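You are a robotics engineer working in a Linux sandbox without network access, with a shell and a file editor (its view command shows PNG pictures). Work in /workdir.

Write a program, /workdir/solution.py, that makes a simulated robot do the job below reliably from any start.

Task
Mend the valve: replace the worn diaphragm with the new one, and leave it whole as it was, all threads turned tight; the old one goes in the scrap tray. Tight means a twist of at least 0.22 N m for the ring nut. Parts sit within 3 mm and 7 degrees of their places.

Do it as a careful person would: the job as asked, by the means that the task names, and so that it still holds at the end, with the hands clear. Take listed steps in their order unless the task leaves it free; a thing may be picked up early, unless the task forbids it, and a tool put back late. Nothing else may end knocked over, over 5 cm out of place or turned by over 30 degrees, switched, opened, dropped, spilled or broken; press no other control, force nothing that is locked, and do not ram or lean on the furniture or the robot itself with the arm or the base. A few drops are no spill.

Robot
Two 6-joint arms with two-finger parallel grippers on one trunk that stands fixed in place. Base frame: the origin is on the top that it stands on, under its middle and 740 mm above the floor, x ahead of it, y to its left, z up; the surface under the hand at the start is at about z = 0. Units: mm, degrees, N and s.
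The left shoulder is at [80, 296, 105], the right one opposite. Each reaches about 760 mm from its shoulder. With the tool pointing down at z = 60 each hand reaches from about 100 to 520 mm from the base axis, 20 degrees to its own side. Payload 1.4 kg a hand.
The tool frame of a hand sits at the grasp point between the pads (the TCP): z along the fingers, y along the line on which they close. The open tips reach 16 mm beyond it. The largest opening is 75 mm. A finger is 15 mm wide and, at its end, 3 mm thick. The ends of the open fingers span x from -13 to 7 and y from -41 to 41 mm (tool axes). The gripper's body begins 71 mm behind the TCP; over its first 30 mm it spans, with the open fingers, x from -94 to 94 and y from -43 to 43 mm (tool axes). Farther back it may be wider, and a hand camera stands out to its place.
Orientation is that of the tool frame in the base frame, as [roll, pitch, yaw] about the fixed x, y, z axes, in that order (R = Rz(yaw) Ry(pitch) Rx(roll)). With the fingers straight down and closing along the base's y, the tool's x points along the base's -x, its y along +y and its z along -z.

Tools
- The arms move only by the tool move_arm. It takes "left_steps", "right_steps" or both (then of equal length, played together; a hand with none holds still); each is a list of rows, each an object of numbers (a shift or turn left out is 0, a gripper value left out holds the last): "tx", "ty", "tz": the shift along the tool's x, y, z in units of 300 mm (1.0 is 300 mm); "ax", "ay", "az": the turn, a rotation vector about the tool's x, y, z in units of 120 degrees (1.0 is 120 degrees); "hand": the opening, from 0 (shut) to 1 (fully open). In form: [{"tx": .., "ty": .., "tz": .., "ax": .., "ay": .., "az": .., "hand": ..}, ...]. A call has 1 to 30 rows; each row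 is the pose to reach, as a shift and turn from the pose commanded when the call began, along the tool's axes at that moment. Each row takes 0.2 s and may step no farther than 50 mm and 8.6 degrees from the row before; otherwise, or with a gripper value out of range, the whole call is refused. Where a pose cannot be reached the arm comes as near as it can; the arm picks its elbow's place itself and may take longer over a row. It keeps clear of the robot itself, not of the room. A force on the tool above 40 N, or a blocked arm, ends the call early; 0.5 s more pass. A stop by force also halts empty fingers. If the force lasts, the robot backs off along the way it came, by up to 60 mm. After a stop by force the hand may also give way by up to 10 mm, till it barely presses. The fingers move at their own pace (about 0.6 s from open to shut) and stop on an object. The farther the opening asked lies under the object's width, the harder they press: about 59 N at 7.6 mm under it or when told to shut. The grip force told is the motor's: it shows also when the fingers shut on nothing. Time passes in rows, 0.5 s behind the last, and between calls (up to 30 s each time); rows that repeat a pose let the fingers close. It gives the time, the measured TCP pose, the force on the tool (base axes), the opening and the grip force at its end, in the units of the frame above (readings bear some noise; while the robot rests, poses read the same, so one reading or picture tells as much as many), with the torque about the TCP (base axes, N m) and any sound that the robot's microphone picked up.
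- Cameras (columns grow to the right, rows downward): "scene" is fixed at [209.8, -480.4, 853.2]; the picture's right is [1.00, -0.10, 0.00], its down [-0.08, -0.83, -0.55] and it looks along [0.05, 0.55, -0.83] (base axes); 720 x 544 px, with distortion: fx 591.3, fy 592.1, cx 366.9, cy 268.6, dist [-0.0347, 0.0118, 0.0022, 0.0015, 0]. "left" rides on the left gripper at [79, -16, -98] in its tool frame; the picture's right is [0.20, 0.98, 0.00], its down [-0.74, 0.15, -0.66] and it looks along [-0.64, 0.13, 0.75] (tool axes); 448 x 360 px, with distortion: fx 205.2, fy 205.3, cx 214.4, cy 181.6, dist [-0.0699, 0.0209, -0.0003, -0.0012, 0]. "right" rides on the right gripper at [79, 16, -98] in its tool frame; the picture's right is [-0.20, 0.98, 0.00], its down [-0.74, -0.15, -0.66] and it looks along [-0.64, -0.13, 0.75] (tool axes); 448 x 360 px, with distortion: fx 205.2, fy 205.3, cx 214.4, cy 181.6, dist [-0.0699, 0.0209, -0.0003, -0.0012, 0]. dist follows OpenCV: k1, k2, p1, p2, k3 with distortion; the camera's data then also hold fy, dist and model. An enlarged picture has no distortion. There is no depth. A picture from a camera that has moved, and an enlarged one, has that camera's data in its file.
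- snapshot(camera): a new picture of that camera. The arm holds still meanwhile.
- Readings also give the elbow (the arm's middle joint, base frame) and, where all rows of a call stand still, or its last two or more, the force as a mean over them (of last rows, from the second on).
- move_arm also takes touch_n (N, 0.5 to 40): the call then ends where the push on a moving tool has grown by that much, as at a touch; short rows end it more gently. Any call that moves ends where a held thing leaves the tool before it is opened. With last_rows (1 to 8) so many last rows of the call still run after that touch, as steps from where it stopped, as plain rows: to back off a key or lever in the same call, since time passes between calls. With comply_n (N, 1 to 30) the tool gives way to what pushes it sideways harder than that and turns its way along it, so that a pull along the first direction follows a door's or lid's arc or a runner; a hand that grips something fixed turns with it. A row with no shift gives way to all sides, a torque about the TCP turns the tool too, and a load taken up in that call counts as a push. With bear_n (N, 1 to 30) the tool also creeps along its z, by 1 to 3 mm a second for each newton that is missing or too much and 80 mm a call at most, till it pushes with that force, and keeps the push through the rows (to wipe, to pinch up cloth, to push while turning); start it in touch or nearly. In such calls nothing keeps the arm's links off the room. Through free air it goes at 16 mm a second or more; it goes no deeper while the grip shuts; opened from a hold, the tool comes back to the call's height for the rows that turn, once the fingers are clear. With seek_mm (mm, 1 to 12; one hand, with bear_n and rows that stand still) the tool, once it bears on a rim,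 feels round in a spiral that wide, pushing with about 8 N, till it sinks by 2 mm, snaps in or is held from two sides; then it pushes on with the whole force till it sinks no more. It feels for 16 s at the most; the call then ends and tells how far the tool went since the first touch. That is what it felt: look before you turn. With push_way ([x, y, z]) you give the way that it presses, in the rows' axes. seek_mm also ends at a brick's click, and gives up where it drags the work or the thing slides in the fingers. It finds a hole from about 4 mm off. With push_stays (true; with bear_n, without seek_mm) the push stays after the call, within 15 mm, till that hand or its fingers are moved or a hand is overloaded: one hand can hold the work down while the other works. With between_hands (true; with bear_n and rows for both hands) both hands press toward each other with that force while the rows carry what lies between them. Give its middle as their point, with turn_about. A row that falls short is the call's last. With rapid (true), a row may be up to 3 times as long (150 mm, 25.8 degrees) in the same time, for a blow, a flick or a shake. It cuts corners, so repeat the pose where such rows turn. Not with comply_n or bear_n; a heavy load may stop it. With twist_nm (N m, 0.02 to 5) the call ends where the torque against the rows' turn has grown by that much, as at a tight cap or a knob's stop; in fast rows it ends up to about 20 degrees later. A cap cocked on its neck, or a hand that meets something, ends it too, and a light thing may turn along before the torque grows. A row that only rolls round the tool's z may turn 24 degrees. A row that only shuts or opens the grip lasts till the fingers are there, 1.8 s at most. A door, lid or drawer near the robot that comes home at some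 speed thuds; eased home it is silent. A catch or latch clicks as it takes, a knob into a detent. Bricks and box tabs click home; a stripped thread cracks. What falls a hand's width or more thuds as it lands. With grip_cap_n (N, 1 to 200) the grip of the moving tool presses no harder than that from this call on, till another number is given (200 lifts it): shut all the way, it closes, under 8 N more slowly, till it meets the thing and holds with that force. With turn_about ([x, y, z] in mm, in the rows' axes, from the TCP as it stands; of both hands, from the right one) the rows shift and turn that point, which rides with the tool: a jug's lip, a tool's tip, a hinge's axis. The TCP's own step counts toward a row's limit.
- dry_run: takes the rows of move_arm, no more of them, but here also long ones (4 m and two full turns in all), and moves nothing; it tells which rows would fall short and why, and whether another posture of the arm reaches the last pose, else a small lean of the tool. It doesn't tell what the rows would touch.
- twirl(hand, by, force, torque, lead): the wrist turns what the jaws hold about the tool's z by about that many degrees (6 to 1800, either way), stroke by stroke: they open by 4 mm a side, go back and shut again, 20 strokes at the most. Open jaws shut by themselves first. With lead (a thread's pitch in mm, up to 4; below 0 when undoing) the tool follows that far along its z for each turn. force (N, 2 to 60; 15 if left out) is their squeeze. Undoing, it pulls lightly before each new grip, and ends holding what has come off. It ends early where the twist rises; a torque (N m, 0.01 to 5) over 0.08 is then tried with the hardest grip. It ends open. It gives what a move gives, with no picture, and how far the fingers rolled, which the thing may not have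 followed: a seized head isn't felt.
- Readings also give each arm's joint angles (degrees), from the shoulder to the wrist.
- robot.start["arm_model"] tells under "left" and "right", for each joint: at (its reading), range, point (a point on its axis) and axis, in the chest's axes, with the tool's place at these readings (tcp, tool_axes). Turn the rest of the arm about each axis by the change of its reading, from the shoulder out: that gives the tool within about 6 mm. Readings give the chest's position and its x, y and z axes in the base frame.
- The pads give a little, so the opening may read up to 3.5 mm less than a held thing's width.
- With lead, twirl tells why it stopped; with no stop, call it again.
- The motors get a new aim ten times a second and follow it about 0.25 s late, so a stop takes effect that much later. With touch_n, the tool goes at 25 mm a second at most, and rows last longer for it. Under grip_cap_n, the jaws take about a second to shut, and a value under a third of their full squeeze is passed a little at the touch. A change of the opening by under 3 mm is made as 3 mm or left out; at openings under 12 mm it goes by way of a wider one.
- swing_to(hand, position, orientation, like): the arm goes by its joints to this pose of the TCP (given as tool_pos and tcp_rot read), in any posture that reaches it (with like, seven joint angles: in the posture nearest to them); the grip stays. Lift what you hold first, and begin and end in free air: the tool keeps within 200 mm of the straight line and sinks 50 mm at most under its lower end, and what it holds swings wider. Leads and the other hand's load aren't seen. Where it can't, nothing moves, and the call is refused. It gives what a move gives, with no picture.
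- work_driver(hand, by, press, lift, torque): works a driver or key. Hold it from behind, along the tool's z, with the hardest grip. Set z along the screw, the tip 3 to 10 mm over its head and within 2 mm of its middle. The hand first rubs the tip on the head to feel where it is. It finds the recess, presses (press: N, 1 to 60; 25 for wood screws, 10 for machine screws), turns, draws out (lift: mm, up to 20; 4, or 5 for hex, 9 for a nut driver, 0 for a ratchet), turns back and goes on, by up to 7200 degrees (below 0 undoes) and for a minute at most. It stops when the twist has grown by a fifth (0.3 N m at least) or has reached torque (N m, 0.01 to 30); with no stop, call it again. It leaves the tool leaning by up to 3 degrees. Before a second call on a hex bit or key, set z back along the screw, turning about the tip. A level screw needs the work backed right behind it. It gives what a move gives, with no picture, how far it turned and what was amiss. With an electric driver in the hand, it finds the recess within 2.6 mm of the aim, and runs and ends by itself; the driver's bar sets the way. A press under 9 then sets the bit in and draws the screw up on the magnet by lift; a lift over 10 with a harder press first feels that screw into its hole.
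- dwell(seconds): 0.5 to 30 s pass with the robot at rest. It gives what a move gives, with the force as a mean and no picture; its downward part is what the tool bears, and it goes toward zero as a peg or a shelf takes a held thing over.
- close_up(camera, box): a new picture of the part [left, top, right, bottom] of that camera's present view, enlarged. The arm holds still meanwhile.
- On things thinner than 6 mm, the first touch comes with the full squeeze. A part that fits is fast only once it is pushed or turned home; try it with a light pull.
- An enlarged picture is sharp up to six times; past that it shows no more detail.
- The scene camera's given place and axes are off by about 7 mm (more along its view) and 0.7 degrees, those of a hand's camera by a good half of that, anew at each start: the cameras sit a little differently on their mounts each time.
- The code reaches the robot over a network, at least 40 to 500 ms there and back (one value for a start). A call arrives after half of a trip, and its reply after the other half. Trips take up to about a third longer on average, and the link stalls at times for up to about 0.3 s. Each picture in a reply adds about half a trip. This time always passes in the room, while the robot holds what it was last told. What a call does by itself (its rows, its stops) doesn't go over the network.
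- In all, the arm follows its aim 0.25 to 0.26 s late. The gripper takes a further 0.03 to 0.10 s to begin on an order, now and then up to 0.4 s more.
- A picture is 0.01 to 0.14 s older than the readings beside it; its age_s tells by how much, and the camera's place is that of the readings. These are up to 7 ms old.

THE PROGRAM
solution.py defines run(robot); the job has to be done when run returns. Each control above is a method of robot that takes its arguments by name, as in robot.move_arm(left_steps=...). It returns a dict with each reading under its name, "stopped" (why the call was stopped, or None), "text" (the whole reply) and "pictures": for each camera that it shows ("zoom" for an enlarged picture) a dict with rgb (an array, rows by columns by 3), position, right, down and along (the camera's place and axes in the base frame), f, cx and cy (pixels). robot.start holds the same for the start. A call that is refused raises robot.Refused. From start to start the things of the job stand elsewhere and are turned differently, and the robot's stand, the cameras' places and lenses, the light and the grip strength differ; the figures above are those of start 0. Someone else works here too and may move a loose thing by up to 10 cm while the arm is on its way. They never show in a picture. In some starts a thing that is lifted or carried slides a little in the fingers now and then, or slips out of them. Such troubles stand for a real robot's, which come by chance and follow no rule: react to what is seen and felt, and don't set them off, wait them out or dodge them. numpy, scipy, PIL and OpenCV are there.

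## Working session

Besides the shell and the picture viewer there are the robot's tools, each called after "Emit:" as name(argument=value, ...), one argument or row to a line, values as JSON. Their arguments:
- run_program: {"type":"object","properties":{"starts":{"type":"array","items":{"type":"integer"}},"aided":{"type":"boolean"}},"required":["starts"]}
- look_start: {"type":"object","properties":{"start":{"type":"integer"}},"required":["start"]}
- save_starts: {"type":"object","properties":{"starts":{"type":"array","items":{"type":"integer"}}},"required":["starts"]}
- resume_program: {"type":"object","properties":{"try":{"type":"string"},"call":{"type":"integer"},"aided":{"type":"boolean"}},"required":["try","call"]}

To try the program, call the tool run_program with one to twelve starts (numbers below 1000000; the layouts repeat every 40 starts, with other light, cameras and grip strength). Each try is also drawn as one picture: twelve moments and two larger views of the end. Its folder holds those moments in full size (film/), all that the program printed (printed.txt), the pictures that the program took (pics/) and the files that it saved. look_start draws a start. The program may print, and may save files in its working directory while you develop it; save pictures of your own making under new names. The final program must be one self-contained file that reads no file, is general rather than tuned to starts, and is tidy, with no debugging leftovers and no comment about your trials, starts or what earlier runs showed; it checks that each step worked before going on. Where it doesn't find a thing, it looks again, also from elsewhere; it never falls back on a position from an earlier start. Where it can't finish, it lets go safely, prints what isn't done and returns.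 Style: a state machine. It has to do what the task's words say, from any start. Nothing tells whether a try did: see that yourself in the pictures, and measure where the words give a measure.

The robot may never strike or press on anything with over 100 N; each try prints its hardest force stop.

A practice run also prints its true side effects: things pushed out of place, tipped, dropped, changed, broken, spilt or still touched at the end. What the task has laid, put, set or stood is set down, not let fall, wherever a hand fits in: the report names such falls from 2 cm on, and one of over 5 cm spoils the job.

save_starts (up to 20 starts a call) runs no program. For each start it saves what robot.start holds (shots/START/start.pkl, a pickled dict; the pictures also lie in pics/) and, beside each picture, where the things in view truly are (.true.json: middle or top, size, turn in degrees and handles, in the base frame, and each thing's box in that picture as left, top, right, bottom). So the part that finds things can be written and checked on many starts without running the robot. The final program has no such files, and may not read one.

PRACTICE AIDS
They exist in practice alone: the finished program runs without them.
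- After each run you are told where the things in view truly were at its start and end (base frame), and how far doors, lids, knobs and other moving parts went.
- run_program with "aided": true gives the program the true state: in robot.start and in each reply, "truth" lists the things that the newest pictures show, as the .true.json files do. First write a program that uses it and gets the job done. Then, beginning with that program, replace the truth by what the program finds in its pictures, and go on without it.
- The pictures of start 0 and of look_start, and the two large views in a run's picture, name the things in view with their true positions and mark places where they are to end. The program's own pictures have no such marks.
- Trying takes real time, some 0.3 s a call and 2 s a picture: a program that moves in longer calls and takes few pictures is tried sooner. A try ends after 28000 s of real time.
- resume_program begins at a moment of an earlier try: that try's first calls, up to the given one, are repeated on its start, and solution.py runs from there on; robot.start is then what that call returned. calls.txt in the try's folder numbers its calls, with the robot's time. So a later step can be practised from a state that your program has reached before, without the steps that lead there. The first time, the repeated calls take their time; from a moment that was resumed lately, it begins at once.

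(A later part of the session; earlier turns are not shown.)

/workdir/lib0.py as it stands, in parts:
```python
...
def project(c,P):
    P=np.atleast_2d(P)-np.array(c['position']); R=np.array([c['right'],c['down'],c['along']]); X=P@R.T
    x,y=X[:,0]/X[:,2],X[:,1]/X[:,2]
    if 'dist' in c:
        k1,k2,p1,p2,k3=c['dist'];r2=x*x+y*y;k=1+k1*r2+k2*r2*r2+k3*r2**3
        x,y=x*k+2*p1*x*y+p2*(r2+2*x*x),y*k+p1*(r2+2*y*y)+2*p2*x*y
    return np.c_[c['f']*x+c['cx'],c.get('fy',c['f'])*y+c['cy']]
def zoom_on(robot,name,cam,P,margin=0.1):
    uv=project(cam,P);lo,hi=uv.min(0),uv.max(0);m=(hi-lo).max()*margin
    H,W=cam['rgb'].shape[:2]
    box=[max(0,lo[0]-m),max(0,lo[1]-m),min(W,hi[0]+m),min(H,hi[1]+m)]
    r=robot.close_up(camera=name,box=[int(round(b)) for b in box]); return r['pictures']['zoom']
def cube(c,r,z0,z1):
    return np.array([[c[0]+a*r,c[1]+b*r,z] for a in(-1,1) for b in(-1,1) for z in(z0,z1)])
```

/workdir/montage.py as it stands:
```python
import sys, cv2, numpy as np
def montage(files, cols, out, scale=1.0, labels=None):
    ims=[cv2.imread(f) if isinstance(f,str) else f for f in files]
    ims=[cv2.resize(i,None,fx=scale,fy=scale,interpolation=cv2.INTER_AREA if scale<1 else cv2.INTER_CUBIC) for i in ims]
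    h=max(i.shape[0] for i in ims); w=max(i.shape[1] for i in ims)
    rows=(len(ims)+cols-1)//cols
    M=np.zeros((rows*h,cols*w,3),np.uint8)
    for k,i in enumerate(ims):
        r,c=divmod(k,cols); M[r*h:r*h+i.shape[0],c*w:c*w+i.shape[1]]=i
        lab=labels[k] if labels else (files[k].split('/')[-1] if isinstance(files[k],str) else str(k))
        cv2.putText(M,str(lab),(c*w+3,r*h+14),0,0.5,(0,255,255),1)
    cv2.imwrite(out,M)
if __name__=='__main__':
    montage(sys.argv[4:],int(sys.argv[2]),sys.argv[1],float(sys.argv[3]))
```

View /workdir/view/m.png

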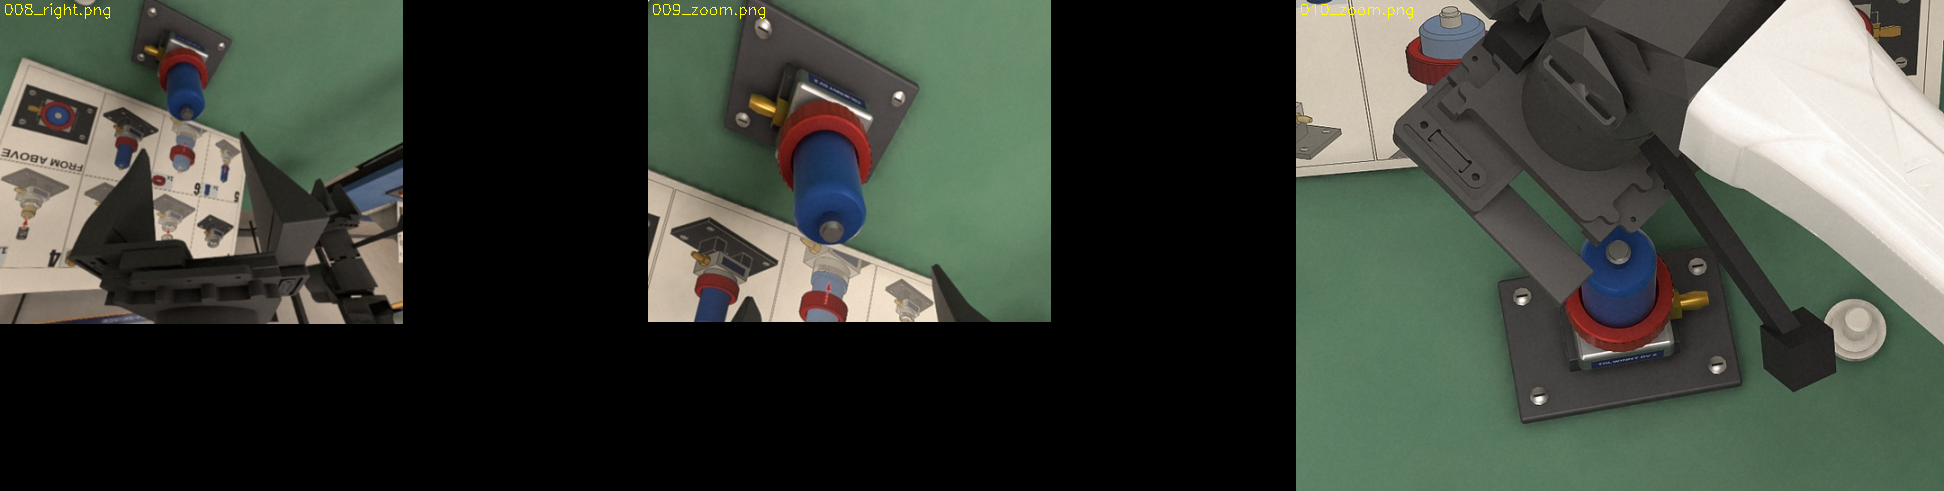

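```bash
cd /workdir; cat > main.py <<'E'
def run(robot):
    t={x['name']:x for x in robot.start['truth'] if 'centre' in x} if isinstance(robot.start['truth'],list) else robot.start['truth']
    sc=robot.start['pictures']['scene']
    V=t['ring nut']['centre'];D=t['new diaphragm']['centre'];S=t['scrap tray']['centre']
    zoom_on(robot,'scene',sc,cube(V,58,0,120),0.03)
    zoom_on(robot,'scene',sc,cube(D,20,0,26),0.3)
    zoom_on(robot,'scene',sc,cube(S,60,0,32),0.1)
E
cat lib0.py main.py > solution.py
```

```text
(no output)
```

Emit:
run_program(
  starts=[1,2,8,30,34,38,25,29],
  aided=true,
)

```text
start 1: the program ran to its end; ended at 2 s after 3 calls; force stops 0; side effects: none; picture: runs/005_start1/film.png
truly, at the start (base frame, mm): new diaphragm middle [240.0, -72.0, 13.0], turned -49.0 degrees; air cylinder middle [310.0, 100.0, 107.0], turned -90.0 degrees; ring nut middle [310.0, 100.0, 72.0], turned -90.0 degrees; scrap tray top [309.0, -184.0, 4.0], turned -15.0 degrees; scrap tray middle [309.0, -184.0, 16.0], turned -15.0 degrees; leaflet middle [638.0, -16.0, 133.0], turned -103.0 degrees
truly, at the end (base frame, mm): new diaphragm middle [240.0, -72.0, 13.0], turned -49.0 degrees; air cylinder middle [310.0, 100.0, 107.0], turned -90.0 degrees; ring nut middle [310.0, 100.0, 72.0], turned -90.0 degrees; scrap tray top [309.0, -184.0, 4.0], turned -15.0 degrees; scrap tray middle [309.0, -184.0, 16.0], turned -15.0 degrees; leaflet middle [638.0, -16.0, 133.0], turned -103.0 degrees

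start 2: the program ran to its end; ended at 2 s after 3 calls; force stops 0; side effects: none; picture: runs/005_start2/film.png
truly, at the start (base frame, mm): new diaphragm middle [424.0, -264.0, 13.0], turned 122.0 degrees; air cylinder middle [310.0, -150.0, 107.0], turned -90.0 degrees; ring nut middle [310.0, -150.0, 72.0], turned -90.0 degrees; scrap tray top [370.0, -480.0, 4.0], turned -90.0 degrees; scrap tray middle [370.0, -480.0, 16.0], turned -90.0 degrees; leaflet middle [617.0, -185.0, 133.0], turned -86.0 degrees
truly, at the end (base frame, mm): new diaphragm middle [424.0, -264.0, 13.0], turned 122.0 degrees; air cylinder middle [310.0, -150.0, 107.0], turned -90.0 degrees; ring nut middle [310.0, -150.0, 72.0], turned -90.0 degrees; scrap tray top [370.0, -480.0, 4.0], turned -90.0 degrees; scrap tray middle [370.0, -480.0, 16.0], turned -90.0 degrees; leaflet middle [617.0, -185.0, 133.0], turned -86.0 degrees

start 8: the program ran to its end; ended at 1 s after 3 calls; force stops 0; side effects: none; picture: runs/005_start8/film.png
truly, at the start (base frame, mm): new diaphragm middle [191.0, 74.0, 13.0], turned -155.0 degrees; air cylinder middle [310.0, 0.0, 107.0], turned -90.0 degrees; ring nut middle [310.0, 0.0, 72.0], turned -90.0 degrees; scrap tray top [248.0, -173.0, 4.0], turned -171.0 degrees; scrap tray middle [248.0, -173.0, 16.0], turned -171.0 degrees; leaflet middle [536.0, -65.0, 133.0], turned -110.0 degrees
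truly, at the end (base frame, mm): new diaphragm middle [191.0, 74.0, 13.0], turned -155.0 degrees; air cylinder middle [310.0, 0.0, 107.0], turned -90.0 degrees; ring nut middle [310.0, 0.0, 72.0], turned -90.0 degrees; scrap tray top [248.0, -173.0, 4.0], turned -171.0 degrees; scrap tray middle [248.0, -173.0, 16.0], turned -171.0 degrees; leaflet middle [536.0, -65.0, 133.0], turned -110.0 degrees

start 30: the program ran to its end; ended at 1 s after 3 calls; force stops 0; side effects: none; picture: runs/005_start30/film.png
truly, at the start (base frame, mm): new diaphragm middle [251.0, 59.0, 13.0], turned 116.0 degrees; air cylinder middle [310.0, 200.0, 107.0], turned -90.0 degrees; ring nut middle [310.0, 200.0, 72.0], turned -90.0 degrees; scrap tray top [370.0, -130.0, 4.0], turned -90.0 degrees; scrap tray middle [370.0, -130.0, 16.0], turned -90.0 degrees; leaflet middle [584.0, 189.0, 133.0], turned -96.0 degrees
truly, at the end (base frame, mm): new diaphragm middle [251.0, 59.0, 13.0], turned 116.0 degrees; air cylinder middle [310.0, 200.0, 107.0], turned -90.0 degrees; ring nut middle [310.0, 200.0, 72.0], turned -90.0 degrees; scrap tray top [370.0, -130.0, 4.0], turned -90.0 degrees; scrap tray middle [370.0, -130.0, 16.0], turned -90.0 degrees; leaflet middle [584.0, 189.0, 133.0], turned -96.0 degrees

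start 34: the program ran to its end; ended at 2 s after 3 calls; force stops 0; side effects: none; picture: runs/005_start34/film.png
truly, at the start (base frame, mm): new diaphragm middle [291.0, 38.0, 13.0], turned 53.0 degrees; air cylinder middle [310.0, 200.0, 107.0], turned -90.0 degrees; ring nut middle [310.0, 200.0, 72.0], turned -90.0 degrees; scrap tray top [370.0, -130.0, 4.0], turned -90.0 degrees; scrap tray middle [370.0, -130.0, 16.0], turned -90.0 degrees; leaflet middle [632.0, 111.0, 133.0], turned -93.0 degrees
truly, at the end (base frame, mm): new diaphragm middle [291.0, 38.0, 13.0], turned 53.0 degrees; air cylinder middle [310.0, 200.0, 107.0], turned -90.0 degrees; ring nut middle [310.0, 200.0, 72.0], turned -90.0 degrees; scrap tray top [370.0, -130.0, 4.0], turned -90.0 degrees; scrap tray middle [370.0, -130.0, 16.0], turned -90.0 degrees; leaflet middle [632.0, 111.0, 133.0], turned -93.0 degrees

start 38: the program ran to its end; ended at 2 s after 3 calls; force stops 0; side effects: none; picture: runs/005_start38/film.png
truly, at the start (base frame, mm): new diaphragm middle [370.0, -80.0, 13.0], turned -55.0 degrees; air cylinder middle [310.0, -150.0, 107.0], turned -90.0 degrees; ring nut middle [310.0, -150.0, 72.0], turned -90.0 degrees; scrap tray top [304.0, -346.0, 4.0], turned 98.0 degrees; scrap tray middle [304.0, -346.0, 16.0], turned 98.0 degrees; leaflet middle [570.0, -126.0, 133.0], turned -79.0 degrees
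truly, at the end (base frame, mm): new diaphragm middle [370.0, -80.0, 13.0], turned -55.0 degrees; air cylinder middle [310.0, -150.0, 107.0], turned -90.0 degrees; ring nut middle [310.0, -150.0, 72.0], turned -90.0 degrees; scrap tray top [304.0, -346.0, 4.0], turned 98.0 degrees; scrap tray middle [304.0, -346.0, 16.0], turned 98.0 degrees; leaflet middle [570.0, -126.0, 133.0], turned -79.0 degrees

start 25: the program ran to its end; ended at 2 s after 3 calls; force stops 0; side effects: none; picture: runs/005_start25/film.png
truly, at the start (base frame, mm): new diaphragm middle [413.0, -33.0, 13.0], turned 11.0 degrees; air cylinder middle [310.0, 100.0, 107.0], turned -90.0 degrees; ring nut middle [310.0, 100.0, 72.0], turned -90.0 degrees; scrap tray top [246.0, -177.0, 4.0], turned 49.0 degrees; scrap tray middle [246.0, -177.0, 16.0], turned 49.0 degrees; leaflet middle [643.0, 40.0, 133.0], turned -85.0 degrees
truly, at the end (base frame, mm): new diaphragm middle [413.0, -33.0, 13.0], turned 11.0 degrees; air cylinder middle [310.0, 100.0, 107.0], turned -90.0 degrees; ring nut middle [310.0, 100.0, 72.0], turned -90.0 degrees; scrap tray top [246.0, -177.0, 4.0], turned 49.0 degrees; scrap tray middle [246.0, -177.0, 16.0], turned 49.0 degrees; leaflet middle [643.0, 40.0, 133.0], turned -85.0 degrees

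start 29: the program ran to its end; ended at 1 s after 3 calls; force stops 0; side effects: none; picture: runs/005_start29/film.png
truly, at the start (base frame, mm): new diaphragm middle [218.0, 84.0, 13.0], turned 136.0 degrees; air cylinder middle [310.0, 200.0, 107.0], turned -90.0 degrees; ring nut middle [310.0, 200.0, 72.0], turned -90.0 degrees; leaflet middle [593.0, 240.0, 133.0], turned -108.0 degrees; scrap tray middle [214.0, -72.0, 16.0], turned 0.0 degrees
truly, at the end (base frame, mm): new diaphragm middle [218.0, 84.0, 13.0], turned 136.0 degrees; air cylinder middle [310.0, 200.0, 107.0], turned -90.0 degrees; ring nut middle [310.0, 200.0, 72.0], turned -90.0 degrees; leaflet middle [593.0, 240.0, 133.0], turned -108.0 degrees; scrap tray middle [214.0, -72.0, 16.0], turned 0.0 degrees
```

```bash
cd /workdir; ls runs; python3 - <<'E'
from montage import *
import glob
f=sorted(glob.glob('runs/00[5-9]*/pics/001_zoom.png')+glob.glob('runs/01*/pics/001_zoom.png'))
montage(f,4,'view/m.png',0.7,[x.split('/')[1] for x in f])
E
```

```text
003_start10
004_start10
005_start1
005_start2
005_start25
005_start29
005_start30
005_start34
005_start38
005_start8
```

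View /workdir/view/m.png

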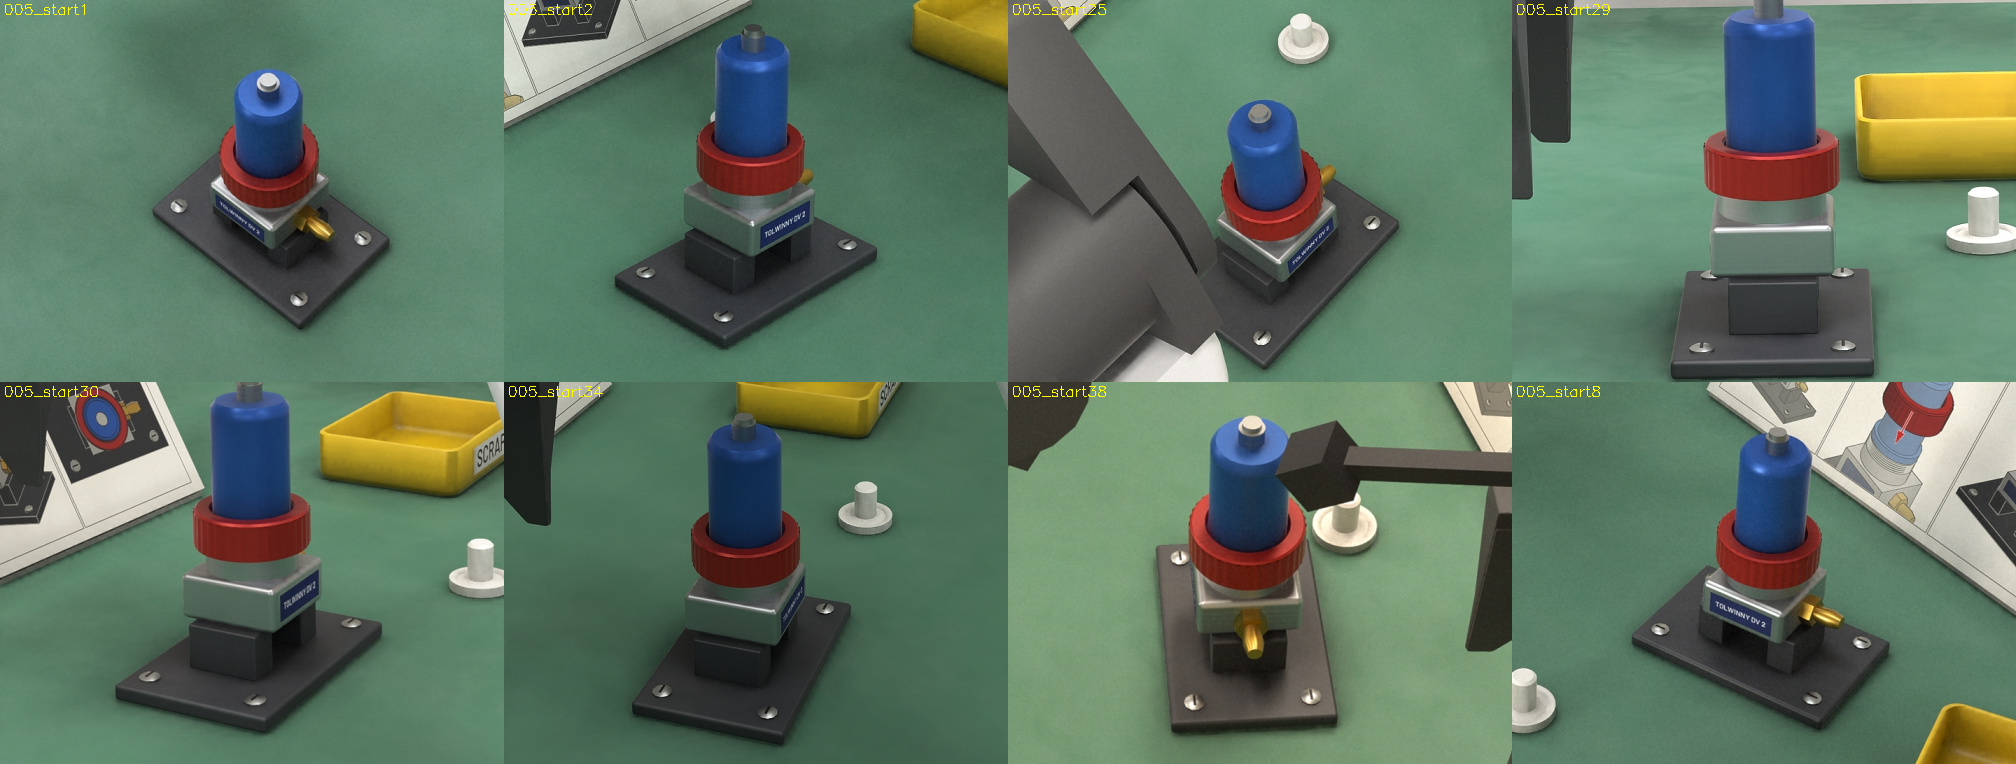

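```bash
cd /workdir; python3 - <<'E'
from montage import *
montage([f'shots/{i}/pics/000_scene.png' for i in range(12,40)],7,'view/m.png',0.39,list(range(12,40)))
import pickle,numpy as np
for i in range(0,40):
    s=pickle.load(open(f'shots/{i}/start.pkl','rb'))
    o=[]
    for c in ('scene','left','right'):
        im=s['pictures'][c]['rgb'].reshape(-1,3).astype(float)+1
        m=(im[:,1]>1.12*im[:,0])&(im[:,1]>1.08*im[:,2])&(im[:,1]>30)
        med=np.median(im[m],0); o.append(f"{c} {m.mean():.2f} g={med[1]:3.0f} r/g={med[0]/med[1]:.2f} b/g={med[2]/med[1]:.2f} f={s['pictures'][c]['f']:.0f}")
    if i%2==0: print(i,' | '.join(o))
E
```

```text
0 scene 0.37 g=126 r/g=0.73 b/g=0.80 f=591 | left 0.38 g=124 r/g=0.74 b/g=0.79 f=205 | right 0.53 g=109 r/g=0.69 b/g=0.79 f=205
2 scene 0.30 g=107 r/g=0.66 b/g=0.82 f=638 | left 0.57 g=121 r/g=0.70 b/g=0.81 f=205 | right 0.47 g=133 r/g=0.69 b/g=0.82 f=205
4 scene 0.28 g=113 r/g=0.73 b/g=0.77 f=711 | left 0.56 g=143 r/g=0.75 b/g=0.79 f=205 | right 0.39 g=116 r/g=0.74 b/g=0.77 f=205
6 scene 0.22 g=133 r/g=0.69 b/g=0.82 f=711 | left 0.48 g=151 r/g=0.74 b/g=0.82 f=205 | right 0.44 g=144 r/g=0.75 b/g=0.79 f=205
8 scene 0.33 g=117 r/g=0.72 b/g=0.82 f=711 | left 0.58 g=111 r/g=0.69 b/g=0.78 f=205 | right 0.49 g= 92 r/g=0.71 b/g=0.79 f=205
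10 scene 0.56 g=104 r/g=0.74 b/g=0.79 f=684 | left 0.56 g=135 r/g=0.73 b/g=0.81 f=205 | right 0.38 g= 95 r/g=0.76 b/g=0.77 f=205
12 scene 0.10 g=127 r/g=0.69 b/g=0.79 f=711 | left 0.52 g=138 r/g=0.73 b/g=0.80 f=205 | right 0.47 g=114 r/g=0.70 b/g=0.79 f=205
14 scene 0.30 g=143 r/g=0.76 b/g=0.80 f=711 | left 0.55 g=164 r/g=0.76 b/g=0.80 f=205 | right 0.54 g=140 r/g=0.74 b/g=0.76 f=205
16 scene 0.44 g=105 r/g=0.74 b/g=0.80 f=711 | left 0.56 g=129 r/g=0.80 b/g=0.75 f=205 | right 0.61 g=113 r/g=0.74 b/g=0.77 f=205
18 scene 0.28 g=144 r/g=0.69 b/g=0.84 f=711 | left 0.48 g=168 r/g=0.70 b/g=0.85 f=205 | right 0.39 g=139 r/g=0.68 b/g=0.83 f=205
20 scene 0.34 g=133 r/g=0.76 b/g=0.76 f=711 | left 0.58 g=124 r/g=0.75 b/g=0.77 f=205 | right 0.38 g=112 r/g=0.77 b/g=0.73 f=205
22 scene 0.37 g=152 r/g=0.76 b/g=0.84 f=711 | left 0.57 g=147 r/g=0.76 b/g=0.80 f=205 | right 0.52 g=135 r/g=0.71 b/g=0.81 f=205
24 scene 0.30 g=116 r/g=0.76 b/g=0.78 f=711 | left 0.51 g=119 r/g=0.76 b/g=0.79 f=205 | right 0.52 g=109 r/g=0.73 b/g=0.78 f=205
26 scene 0.32 g=128 r/g=0.74 b/g=0.77 f=711 | left 0.57 g=161 r/g=0.77 b/g=0.76 f=205 | right 0.34 g=131 r/g=0.80 b/g=0.74 f=205
28 scene 0.33 g=123 r/g=0.76 b/g=0.79 f=711 | left 0.59 g=151 r/g=0.71 b/g=0.86 f=205 | right 0.34 g=132 r/g=0.72 b/g=0.81 f=205
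30 scene 0.23 g=113 r/g=0.70 b/g=0.81 f=683 | left 0.52 g=143 r/g=0.72 b/g=0.83 f=205 | right 0.43 g=112 r/g=0.73 b/g=0.79 f=205
32 scene 0.61 g=102 r/g=0.72 b/g=0.80 f=620 | left 0.61 g=147 r/g=0.73 b/g=0.79 f=205 | right 0.44 g=107 r/g=0.71 b/g=0.81 f=205
34 scene 0.30 g= 92 r/g=0.67 b/g=0.80 f=690 | left 0.59 g=132 r/g=0.72 b/g=0.81 f=205 | right 0.43 g=113 r/g=0.71 b/g=0.81 f=205
36 scene 0.34 g=111 r/g=0.72 b/g=0.79 f=711 | left 0.39 g=137 r/g=0.74 b/g=0.80 f=205 | right 0.50 g=101 r/g=0.68 b/g=0.81 f=205
38 scene 0.34 g=125 r/g=0.78 b/g=0.75 f=630 | left 0.57 g=127 r/g=0.72 b/g=0.76 f=205 | right 0.44 g=109 r/g=0.72 b/g=0.74 f=205
```

View /workdir/view/m.png

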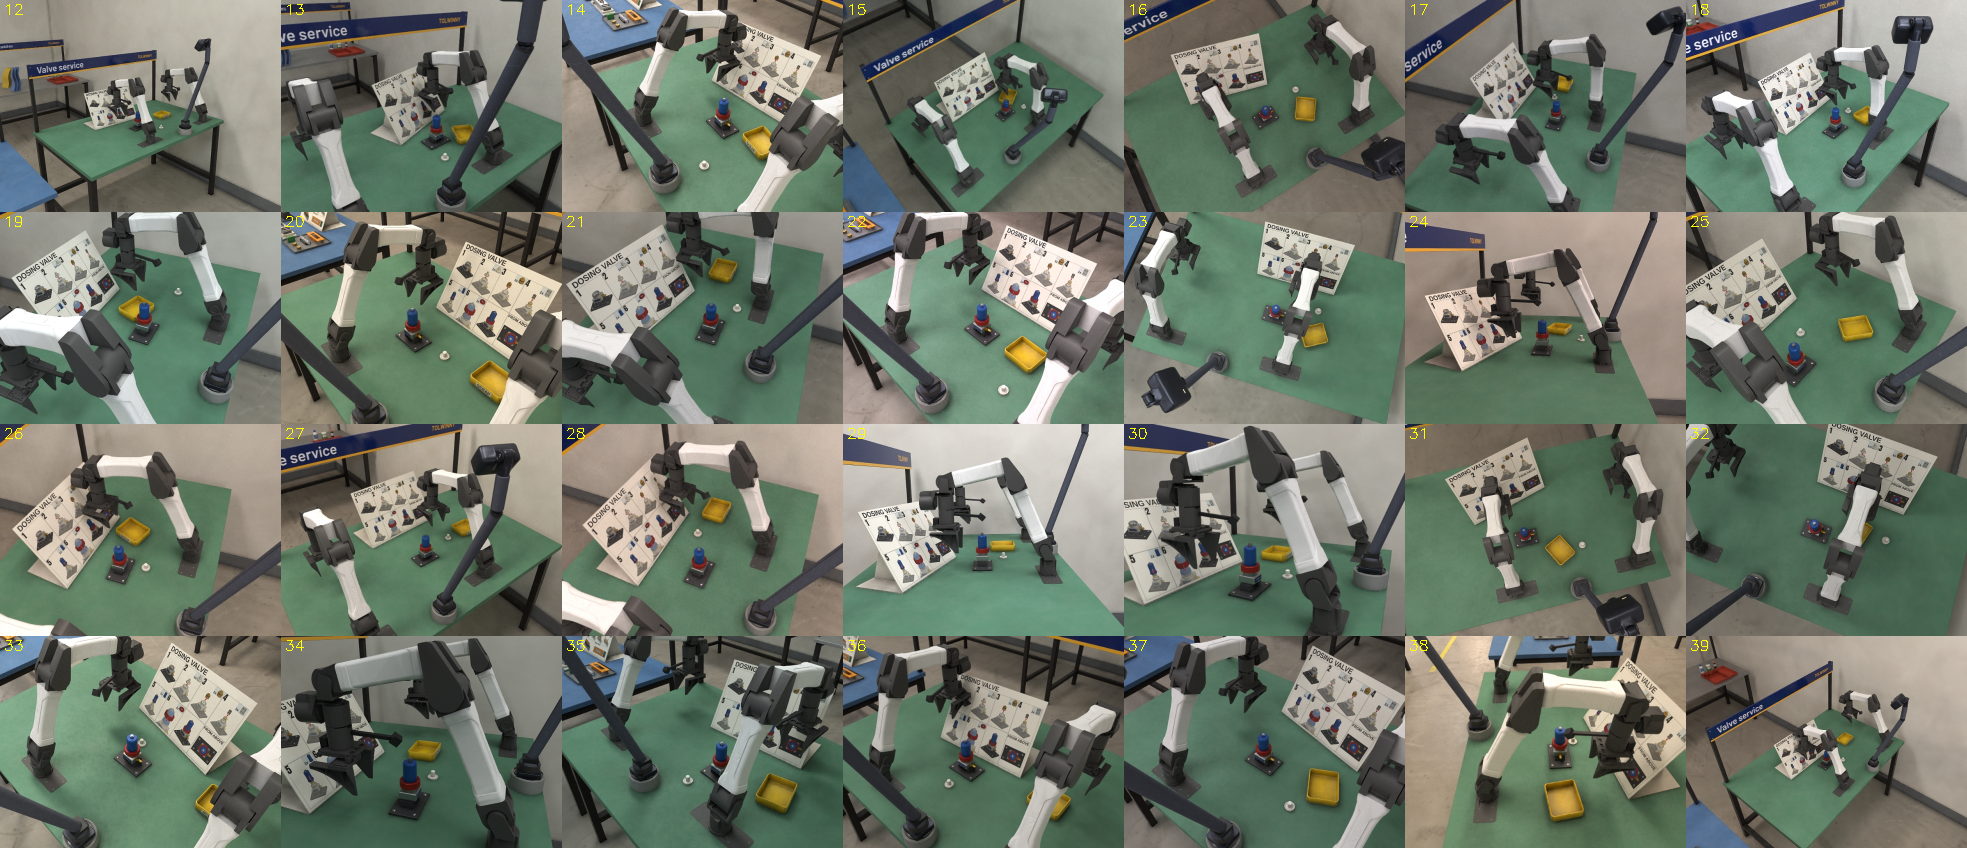

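```bash
cd /workdir; cat > vis0.py <<'E'
import numpy as np, cv2, json
from scipy.spatial import ConvexHull
from scipy.spatial.transform import Rotation as Rot
def pose(p=(0,0,0),R=np.eye(3)):
    T=np.eye(4);T[:3,:3]=R;T[:3,3]=p;return T
def inv(T): return pose(-T[:3,:3].T@T[:3,3],T[:3,:3].T)
def apply(T,P): return np.asarray(P)@T[:3,:3].T+T[:3,3]
def rv(v): return Rot.from_rotvec(v,degrees=True).as_matrix()
def nudge(T,x,about=None):
    about=T[:3,3] if about is None else np.asarray(about,float)
    R=rv(x[3:6]); return pose(about+x[:3]-R@about,R)@T
def load(f):
    c=json.load(open(f[:-4]+'.json')); c['rgb']=cv2.imread(f)[:,:,::-1].copy(); return c
class Pic:
    def __init__(s,c):
        s.K=np.array([[c['f'],0,c['cx']],[0,c.get('fy',c['f']),c['cy']],[0,0,1.]])
        s.rgb=c['rgb'] if 'dist' not in c else cv2.undistort(c['rgb'],s.K,np.array(c['dist'],float))
        s.T=pose(c['position'],Rot.from_matrix(np.array([c['right'],c['down'],c['along']]).T).as_matrix())
        s.f=c['f']; s.im=cv2.GaussianBlur(s.rgb.astype(np.float32),(0,0),0.8)
    def proj(s,P,T=None):
        X=apply(inv(s.T if T is None else T),P)@s.K.T
        return X[...,:2]/X[...,2:]
    def rays(s,uv,T=None):
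        T=s.T if T is None else T
        d=np.c_[uv,np.ones(len(uv))]@np.linalg.inv(s.K).T@T[:3,:3].T
        return d/np.linalg.norm(d,axis=1,keepdims=True)
class Piece:
    def __init__(s,pts,kind,use=True):
        s.pts=np.asarray(pts,float);s.kind=kind;s._pl=None;s.use=use
    @property
    def planes(s):
        if s._pl is None: s._pl=np.unique(np.round(ConvexHull(s.pts).equations,5),axis=0)
        return s._pl
    def hit(s,o,d):
        n,c=s.planes[:,:3],s.planes[:,3]
        den=d@n.T; num=-(n@o+c)
        t=num/np.where(abs(den)<1e-9,1e-9,den)
        near=np.where(den<0,t,-np.inf).max(1); far=np.where(den>=0,t,np.inf).min(1)
        return np.where((near<far)&(near>0),near,np.inf)
def lathe(prof,kind,at=(0,0),n=40,use=True):
    a=np.arange(n)*2*np.pi/n
    return Piece(np.vstack([np.c_[at[0]+r*np.cos(a),at[1]+r*np.sin(a),np.full(n,z)] for r,z in prof]),kind,use)
def block(hx,hy,z0,z1,kind,b=0.6,at=(0,0),use=True):
    P=[]
    for sx in(-1,1):
        for sy in(-1,1):
            for z,sz in((z0,1),(z1,-1)):
                P+=[(sx*hx,sy*(hy-b),z+sz*b),(sx*(hx-b),sy*hy,z+sz*b),(sx*(hx-b),sy*(hy-b),z)]
    return Piece(np.array(P)+[at[0],at[1],0],kind,use)
def outline(pic,C,bodies,step=6):
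    """bodies: list of (pieces,T). returns dict of arrays"""
    flat=[(b,k,p,T) for b,(ps,T) in enumerate(bodies) for k,p in enumerate(ps)]
    H,W=pic.rgb.shape[:2];rec=[]
    for m,(b,k,p,T) in enumerate(flat):
        if not p.use: continue
        w=apply(T,p.pts)
        if apply(inv(C),w)[:,2].min()<5: continue
        uv=pic.proj(w,C); h=cv2.convexHull(uv.astype(np.float32),returnPoints=False)[:,0]
        i,j=h,np.roll(h,-1); e=uv[j]-uv[i]; L=np.linalg.norm(e,axis=1); cum=np.r_[0,np.cumsum(L)]
        sm=np.arange(step/2,cum[-1],step); q=np.searchsorted(cum,sm)-1; t=(sm-cum[q])/L[q]
        n=np.c_[e[q,1],-e[q,0]]/L[q,None]
        P=w[i[q]]*(1-t[:,None])+w[j[q]]*t[:,None]; x=pic.proj(P,C)
        n*=np.sign(((x-uv.mean(0))*n).sum(1))[:,None]
        ok=(x[:,0]>4)&(x[:,0]<W-5)&(x[:,1]>4)&(x[:,1]<H-5)
        rec.append(np.c_[np.full(len(q),m),i[q],j[q],t,x,n,P][ok])
    A=np.vstack(rec); o=C[:3,3]; dist=np.linalg.norm(A[:,8:11]-o,axis=1)
    def first(uv):
        d=pic.rays(uv,C)
        D=np.array([p.hit(apply(inv(T),o),d@T[:3,:3]) for b,k,p,T in flat])
        return np.where(np.isfinite(D.min(0)),D.argmin(0),-1),D.min(0)
    ins,_=first(A[:,4:6]-1.5*A[:,6:8]); out,dout=first(A[:,4:6]+2.5*A[:,6:8])
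    kinds=np.array([f[2].kind for f in flat]+['table'])
    ok=(ins==A[:,0])&(dout>dist-1.5)&(kinds[ins]!=kinds[out])
    A=A[ok];m=A[:,0].astype(int)
    return dict(body=np.array([flat[k][0] for k in m]),piece=np.array([flat[k][1] for k in m]),i=A[:,1].astype(int),j=A[:,2].astype(int),t=A[:,3],uv=A[:,4:6],n=A[:,6:8],P=A[:,8:11],ins=kinds[ins[ok]],out=kinds[out[ok]])
# log(r/g), log(b/g), log(brightness / table): mean and spread
COL={'table':((-0.315,-0.236,-0.1),(0.07,0.05,0.35)),
     'dark':((0.0,0.0,-0.8),(0.08,0.08,0.4)),
     'steel':((-0.03,-0.04,0.15),(0.09,0.07,0.45)),
     'white':((0.02,-0.05,0.7),(0.04,0.05,0.25)),
     'red':((1.3,-0.1,-0.4),(0.35,0.25,0.5)),
     'blue':((-0.8,0.65,-0.2),(0.35,0.2,0.5)),
     'brass':((0.3,-1.1,0.1),(0.15,0.45,0.5)),
     }
def table_colour(rgb):
    im=rgb[::3,::3].reshape(-1,3).astype(float)+1
    m=(im[:,1]>1.15*im[:,0])&(im[:,1]>1.1*im[:,2])&(im[:,1]>30)
    return np.median(im[m],0)
def feats(c,tab):
    c=(c+2)/(tab/np.array([0.73,1,0.79]))
    l=np.log(c); return np.stack([l[...,0]-l[...,1],l[...,2]-l[...,1],np.log(c.mean(-1)/0.84)],-1)
def loglik(F,kind):
    mu,sd=map(np.array,COL[kind]); d2=(((F-mu)/sd)**2).sum(-1)
    return -3.5*np.log1p(d2/4)-np.log(sd).sum()
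def match(pic,S,reach,tab):
    w=int(np.clip(reach*0.5,3,8)); s=np.arange(-reach-w,reach+w+1)
    n=S['n'];tg=np.c_[-n[:,1],n[:,0]]
    prof=0
    for o in(-1.5,0,1.5):
        xy=((S['uv']+o*tg)[:,None]+s[None,:,None]*n[:,None]).astype(np.float32)
        prof=prof+cv2.remap(pic.im,xy[...,0],xy[...,1],cv2.INTER_LINEAR,borderMode=cv2.BORDER_REPLICATE)/3
    F=feats(prof,tab); LL={k:loglik(F,k) for k in COL}
    r=np.arange(len(n)); names=list(COL); A=np.array([LL[k] for k in names])
    a=A[[names.index(k) for k in S['ins']],r]; b=A[[names.index(k) for k in S['out']],r]
    best=A.max(0)
    pin=np.exp(a-best)/(1+np.exp(np.clip(b-a,-30,30))); pout=1/(1+np.exp(np.clip(a-b,-30,30)))*np.maximum(np.exp(b-best),(1-np.exp(a-best))*0.7)
    pin=np.sqrt(pin)
    ci=np.cumsum(np.c_[np.zeros(len(n)),pin],1);co=np.cumsum(np.c_[np.zeros(len(n)),pout],1)
    k=np.arange(w,len(s)-w)
    sc=(ci[:,k]-ci[:,k-w])*(co[:,k+w+1]-co[:,k+1])/w**2
    g=np.linalg.norm(prof[:,2:]-prof[:,:-2],axis=2); g=np.pad(g,((0,0),(1,1)))
    tot=sc*np.sqrt(g[:,k]+0.5)*np.exp(-0.5*(s[k]/(1.2*reach))**2)
    m=tot.argmax(1); km=k[m]
    for _ in range(2):
        km=np.clip(km+np.stack([g[r,km],g[r,km-1],g[r,km+1]]).argmax(0).choose([0,-1,1]),1,len(s)-2)
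    g0,g1,g2=g[r,km-1],g[r,km],g[r,km+1]
    off=s[km]+np.clip(0.5*(g0-g2)/np.minimum(g0-2*g1+g2,-1e-6),-0.5,0.5)
    return off,sc[r,m]
def draw(pic,S,off=None,q=None,scale=1):
    im=cv2.resize(pic.rgb[:,:,::-1],None,fx=scale,fy=scale,interpolation=cv2.INTER_CUBIC)
    for k,(u,n) in enumerate(zip(S['uv'],S['n'])):
        c=(255,255,0)
        if off is not None:
            c=(0,255,0) if (q[k]>0.25 and abs(off[k])<1.5) else (255,0,255) if q[k]>0.25 else (0,160,255)
            if q[k]>0.25: cv2.line(im,tuple(np.round((u+.5)*scale-.5).astype(int)),tuple(np.round((u+.5+n*off[k])*scale-.5).astype(int)),c,1)
        cv2.circle(im,tuple(np.round((u+.5)*scale-.5).astype(int)),1,c,-1)
    return im
def fitdims(pics,scene,x0,sig,reaches=(30,20,12,8,5,4,3),step=6,verbose=True):
    """scene(x,k)->(C,bodies)"""
    x=np.array(x0,float);sig=np.array(sig,float)
    tabs=[getattr(p,'tab',None) if getattr(p,'tab',None) is not None else table_colour(p.rgb) for p in pics]
    for reach in reaches:
        Hs=np.diag(1/sig**2); data=[]
        for k,p in enumerate(pics):
            C,B=scene(x,k); S=outline(p,C,B,step); off,q=match(p,S,reach,tabs[k])
            def res(x,S=S,k=k,p=p):
                C,B=scene(x,k); P=np.zeros((len(S['t']),3))
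                for b,(ps,T) in enumerate(B):
                    for j,pc in enumerate(ps):
                        m=(S['body']==b)&(S['piece']==j)
                        if m.any(): t=S['t'][m,None];P[m]=apply(T,pc.pts[S['i'][m]]*(1-t)+pc.pts[S['j'][m]]*t)
                return ((p.proj(P,C)-S['uv'])*S['n']).sum(1)
            J=np.zeros((len(off),len(x)))
            for i in range(len(x)):
                if getattr(scene,'active',None) and not scene.active(i,k): continue
                d=np.zeros(len(x));d[i]=1e-3;J[:,i]=res(x+d)/1e-3
            data.append((J,off,q,S))
        J=np.vstack([d[0] for d in data]);off=np.concatenate([d[1] for d in data]);q=np.concatenate([d[2] for d in data])
        dx=np.zeros(len(x))
        for it in range(12):
            r=off-J@dx; c=max(0.8,reach*0.7**it)
            w=(q>0.25)*q/(1+(r/c)**2)**2/max(1,c)**2
            H=Hs+(J.T*w)@J
            dx=np.linalg.solve(H,(J.T*w)@off-Hs@(x-x0))
        x+=dx
        if verbose: print(reach,len(off),'found %.2f inl %.2f'%((q>0.25).mean(),((q>0.25)&(abs(r)<1.5)).mean()),'med',np.median(abs(r[q>0.25])).round(2))
    return x,np.sqrt(np.diag(np.linalg.inv(H))),data
E
cat > dims1.py <<'E'
from vis0 import *
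from montage import montage
import glob
F=sorted(glob.glob('runs/005*/pics/001_zoom.png'))+['runs/003_start10/pics/007_zoom.png','runs/004_start10/pics/009_zoom.png']
F=[f for f in F if 'start25' not in f]
pics=[Pic(load(f)) for f in F]
Vs=[[t['centre'] for t in json.load(open('shots/%s/pics/000_scene.true.json'%f.split('start')[1].split('/')[0]))['things'] if t['name']=='ring nut'][0][:2]+[0] for f in F]
D=dict(px=40,py=60,pz=6,sx=28,sy=48,sr=5,sh=1.5,bx=24,by=24,bz0=29,bz1=51,cr=22,cyr=18,cyz=135,ch=3,nr=5.5,nutr=27,nz0=63,nz1=81,lx=18,ly=22,lw=7)
names=list(D)
def model(d):
    P=[block(d['px'],d['py'],-0.5,d['pz'],'dark'),block(d['bx'],d['by'],d['bz0'],d['bz1'],'steel',1.2),
       lathe([(d['cr'],d['bz1']),(d['cr'],d['nz0'])],'steel'),lathe([(d['nutr']-.6,d['nz0']),(d['nutr'],d['nz0']+.6),(d['nutr'],d['nz1']-.6),(d['nutr']-.6,d['nz1'])],'red'),
       lathe([(d['cyr'],d['nz1']-2),(d['cyr'],d['cyz']-d['ch']),(d['cyr']-d['ch'],d['cyz'])],'blue'),lathe([(d['nr'],d['cyz']),(d['nr'],142.5),(d['nr']-1,144)],'steel')]
    P+=[lathe([(d['sr'],d['pz']),(d['sr']*.6,d['pz']+d['sh'])],'steel',(a*d['sx'],b*d['sy']),n=16) for a in(-1,1) for b in(-1,1)]
    P+=[block(d['lx'],d['lw'],d['pz'],d['bz0'],'dark',at=(0,b*d['ly'])) for b in(-1,1)]
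    P+=[block(6,12,33,46,'brass',at=(0,-36),use=False)]
    return P
nd=len(names)
def scene(x,k):
    return nudge(pics[k].T,x[nd+6*k:nd+6*k+6],np.array(Vs[k])+[0,0,50]),[(model(dict(zip(names,x[:nd]))),pose(Vs[k]))]
scene.active=lambda i,k: i<nd or (i-nd)//6==k
x0=np.r_[[D[n] for n in names],np.zeros(6*len(pics))]
# coarse: align the centroid of the blue region
for k,p in enumerate(pics):
    Ft=feats(p.im,table_colour(p.rgb)); m=(loglik(Ft,'blue')>loglik(Ft,'dark')+1)&(loglik(Ft,'blue')>0)
    n,lab,st,cen=cv2.connectedComponentsWithStats(m.astype(np.uint8)); j=1+st[1:,4].argmax()
    c=np.array(Vs[k])+[0,0,108.]; d=np.linalg.norm(c-p.T[:3,3]); seen=p.T[:3,3]+p.rays(cen[j][None])[0]*d
    x0[nd+6*k:nd+6*k+3]=c-seen; print(np.round(c-seen,1))
sig=np.r_[np.full(nd,1e-4),np.tile([15,15,15,2,2,2],len(pics))]
x,sd,data=fitdims(pics,scene,x0,sig,(20,14,10))
sig[:nd]=2
for n in('nutr','nz0','nz1'): sig[names.index(n)]=0.02
x,sd,data=fitdims(pics,scene,x,sig,(14,10,8,6,4,3,3))
for n,v,s in zip(names,x,sd): print(n,round(v,2),round(s,2),end='; ')
print();print(x[nd:].reshape(-1,6).round(2))
montage([draw(p,d[3],d[1],d[2]) for p,d in zip(pics,data)],3,'view/m.png',0.9)
E
time python3 dims1.py
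```

```text
[-10.8   1.4  -5.3]
[-1.3 -0.8 -0.5]
[ 0.7 -1.4  6. ]
[-3.4 -1.5 -1.4]
[-8.4 -5.5  4. ]
[ 2.8 -5.1 -5. ]
[-0.9  2.3  0.4]
[-2.2  0.  -0.7]
[-7.4 -0.9 -4.5]
20 3088 found 0.93 inl 0.58 med 0.9
14 3069 found 0.94 inl 0.62 med 0.81
10 3069 found 0.94 inl 0.62 med 0.77
14 3066 found 0.94 inl 0.73 med 0.41
10 3066 found 0.95 inl 0.75 med 0.37
8 3074 found 0.95 inl 0.75 med 0.36
6 3073 found 0.94 inl 0.76 med 0.35
4 3070 found 0.93 inl 0.77 med 0.34
3 3068 found 0.93 inl 0.77 med 0.35
3 3067 found 0.93 inl 0.77 med 0.34
px 39.17 0.05; py 59.32 0.07; pz 8.32 0.11; sx 27.97 0.08; sy 47.61 0.09; sr 4.76 0.05; sh 2.88 0.16; bx 24.46 0.06; by 24.55 0.07; bz0 30.77 0.09; bz1 52.03 0.14; cr 22.39 0.28; cyr 18.24 0.03; cyz 133.91 0.33; ch 3.65 0.36; nr 5.79 0.06; nutr 27.03 0.02; nz0 62.99 0.02; nz1 81.0 0.02; lx 17.29 0.28; ly 22.72 1.44; lw 7.72 1.44; 
[[-1.386e+01 -1.100e+00 -3.910e+00 -5.700e-01  5.700e-01  9.000e-01]
 [ 3.650e+00 -6.630e+00 -8.100e+00  2.800e-01  2.600e-01  1.100e-01]
 [ 1.960e+00 -1.531e+01 -1.110e+00 -3.100e-01 -9.500e-01 -4.000e-02]
 [-6.260e+00  4.350e+00 -1.950e+00  1.200e-01 -4.800e-01  5.300e-01]
 [-1.351e+01  6.910e+00  7.830e+00 -7.400e-01 -1.000e-02 -5.400e-01]
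 [ 1.680e+00 -4.540e+00 -1.058e+01 -2.770e+00  2.000e-01 -2.100e-01]
 [-2.560e+00  1.780e+00 -1.390e+00 -1.600e-01  1.100e-01  4.600e-01]
 [-3.070e+00  2.100e-01  1.660e+00 -8.000e-02  4.800e-01 -3.000e-02]
 [-1.425e+01 -1.240e+00  1.280e+00  1.000e+00  2.040e+00 -2.530e+00]]
real	0m4.037s
user	0m5.165s
sys	0m0.139s
```

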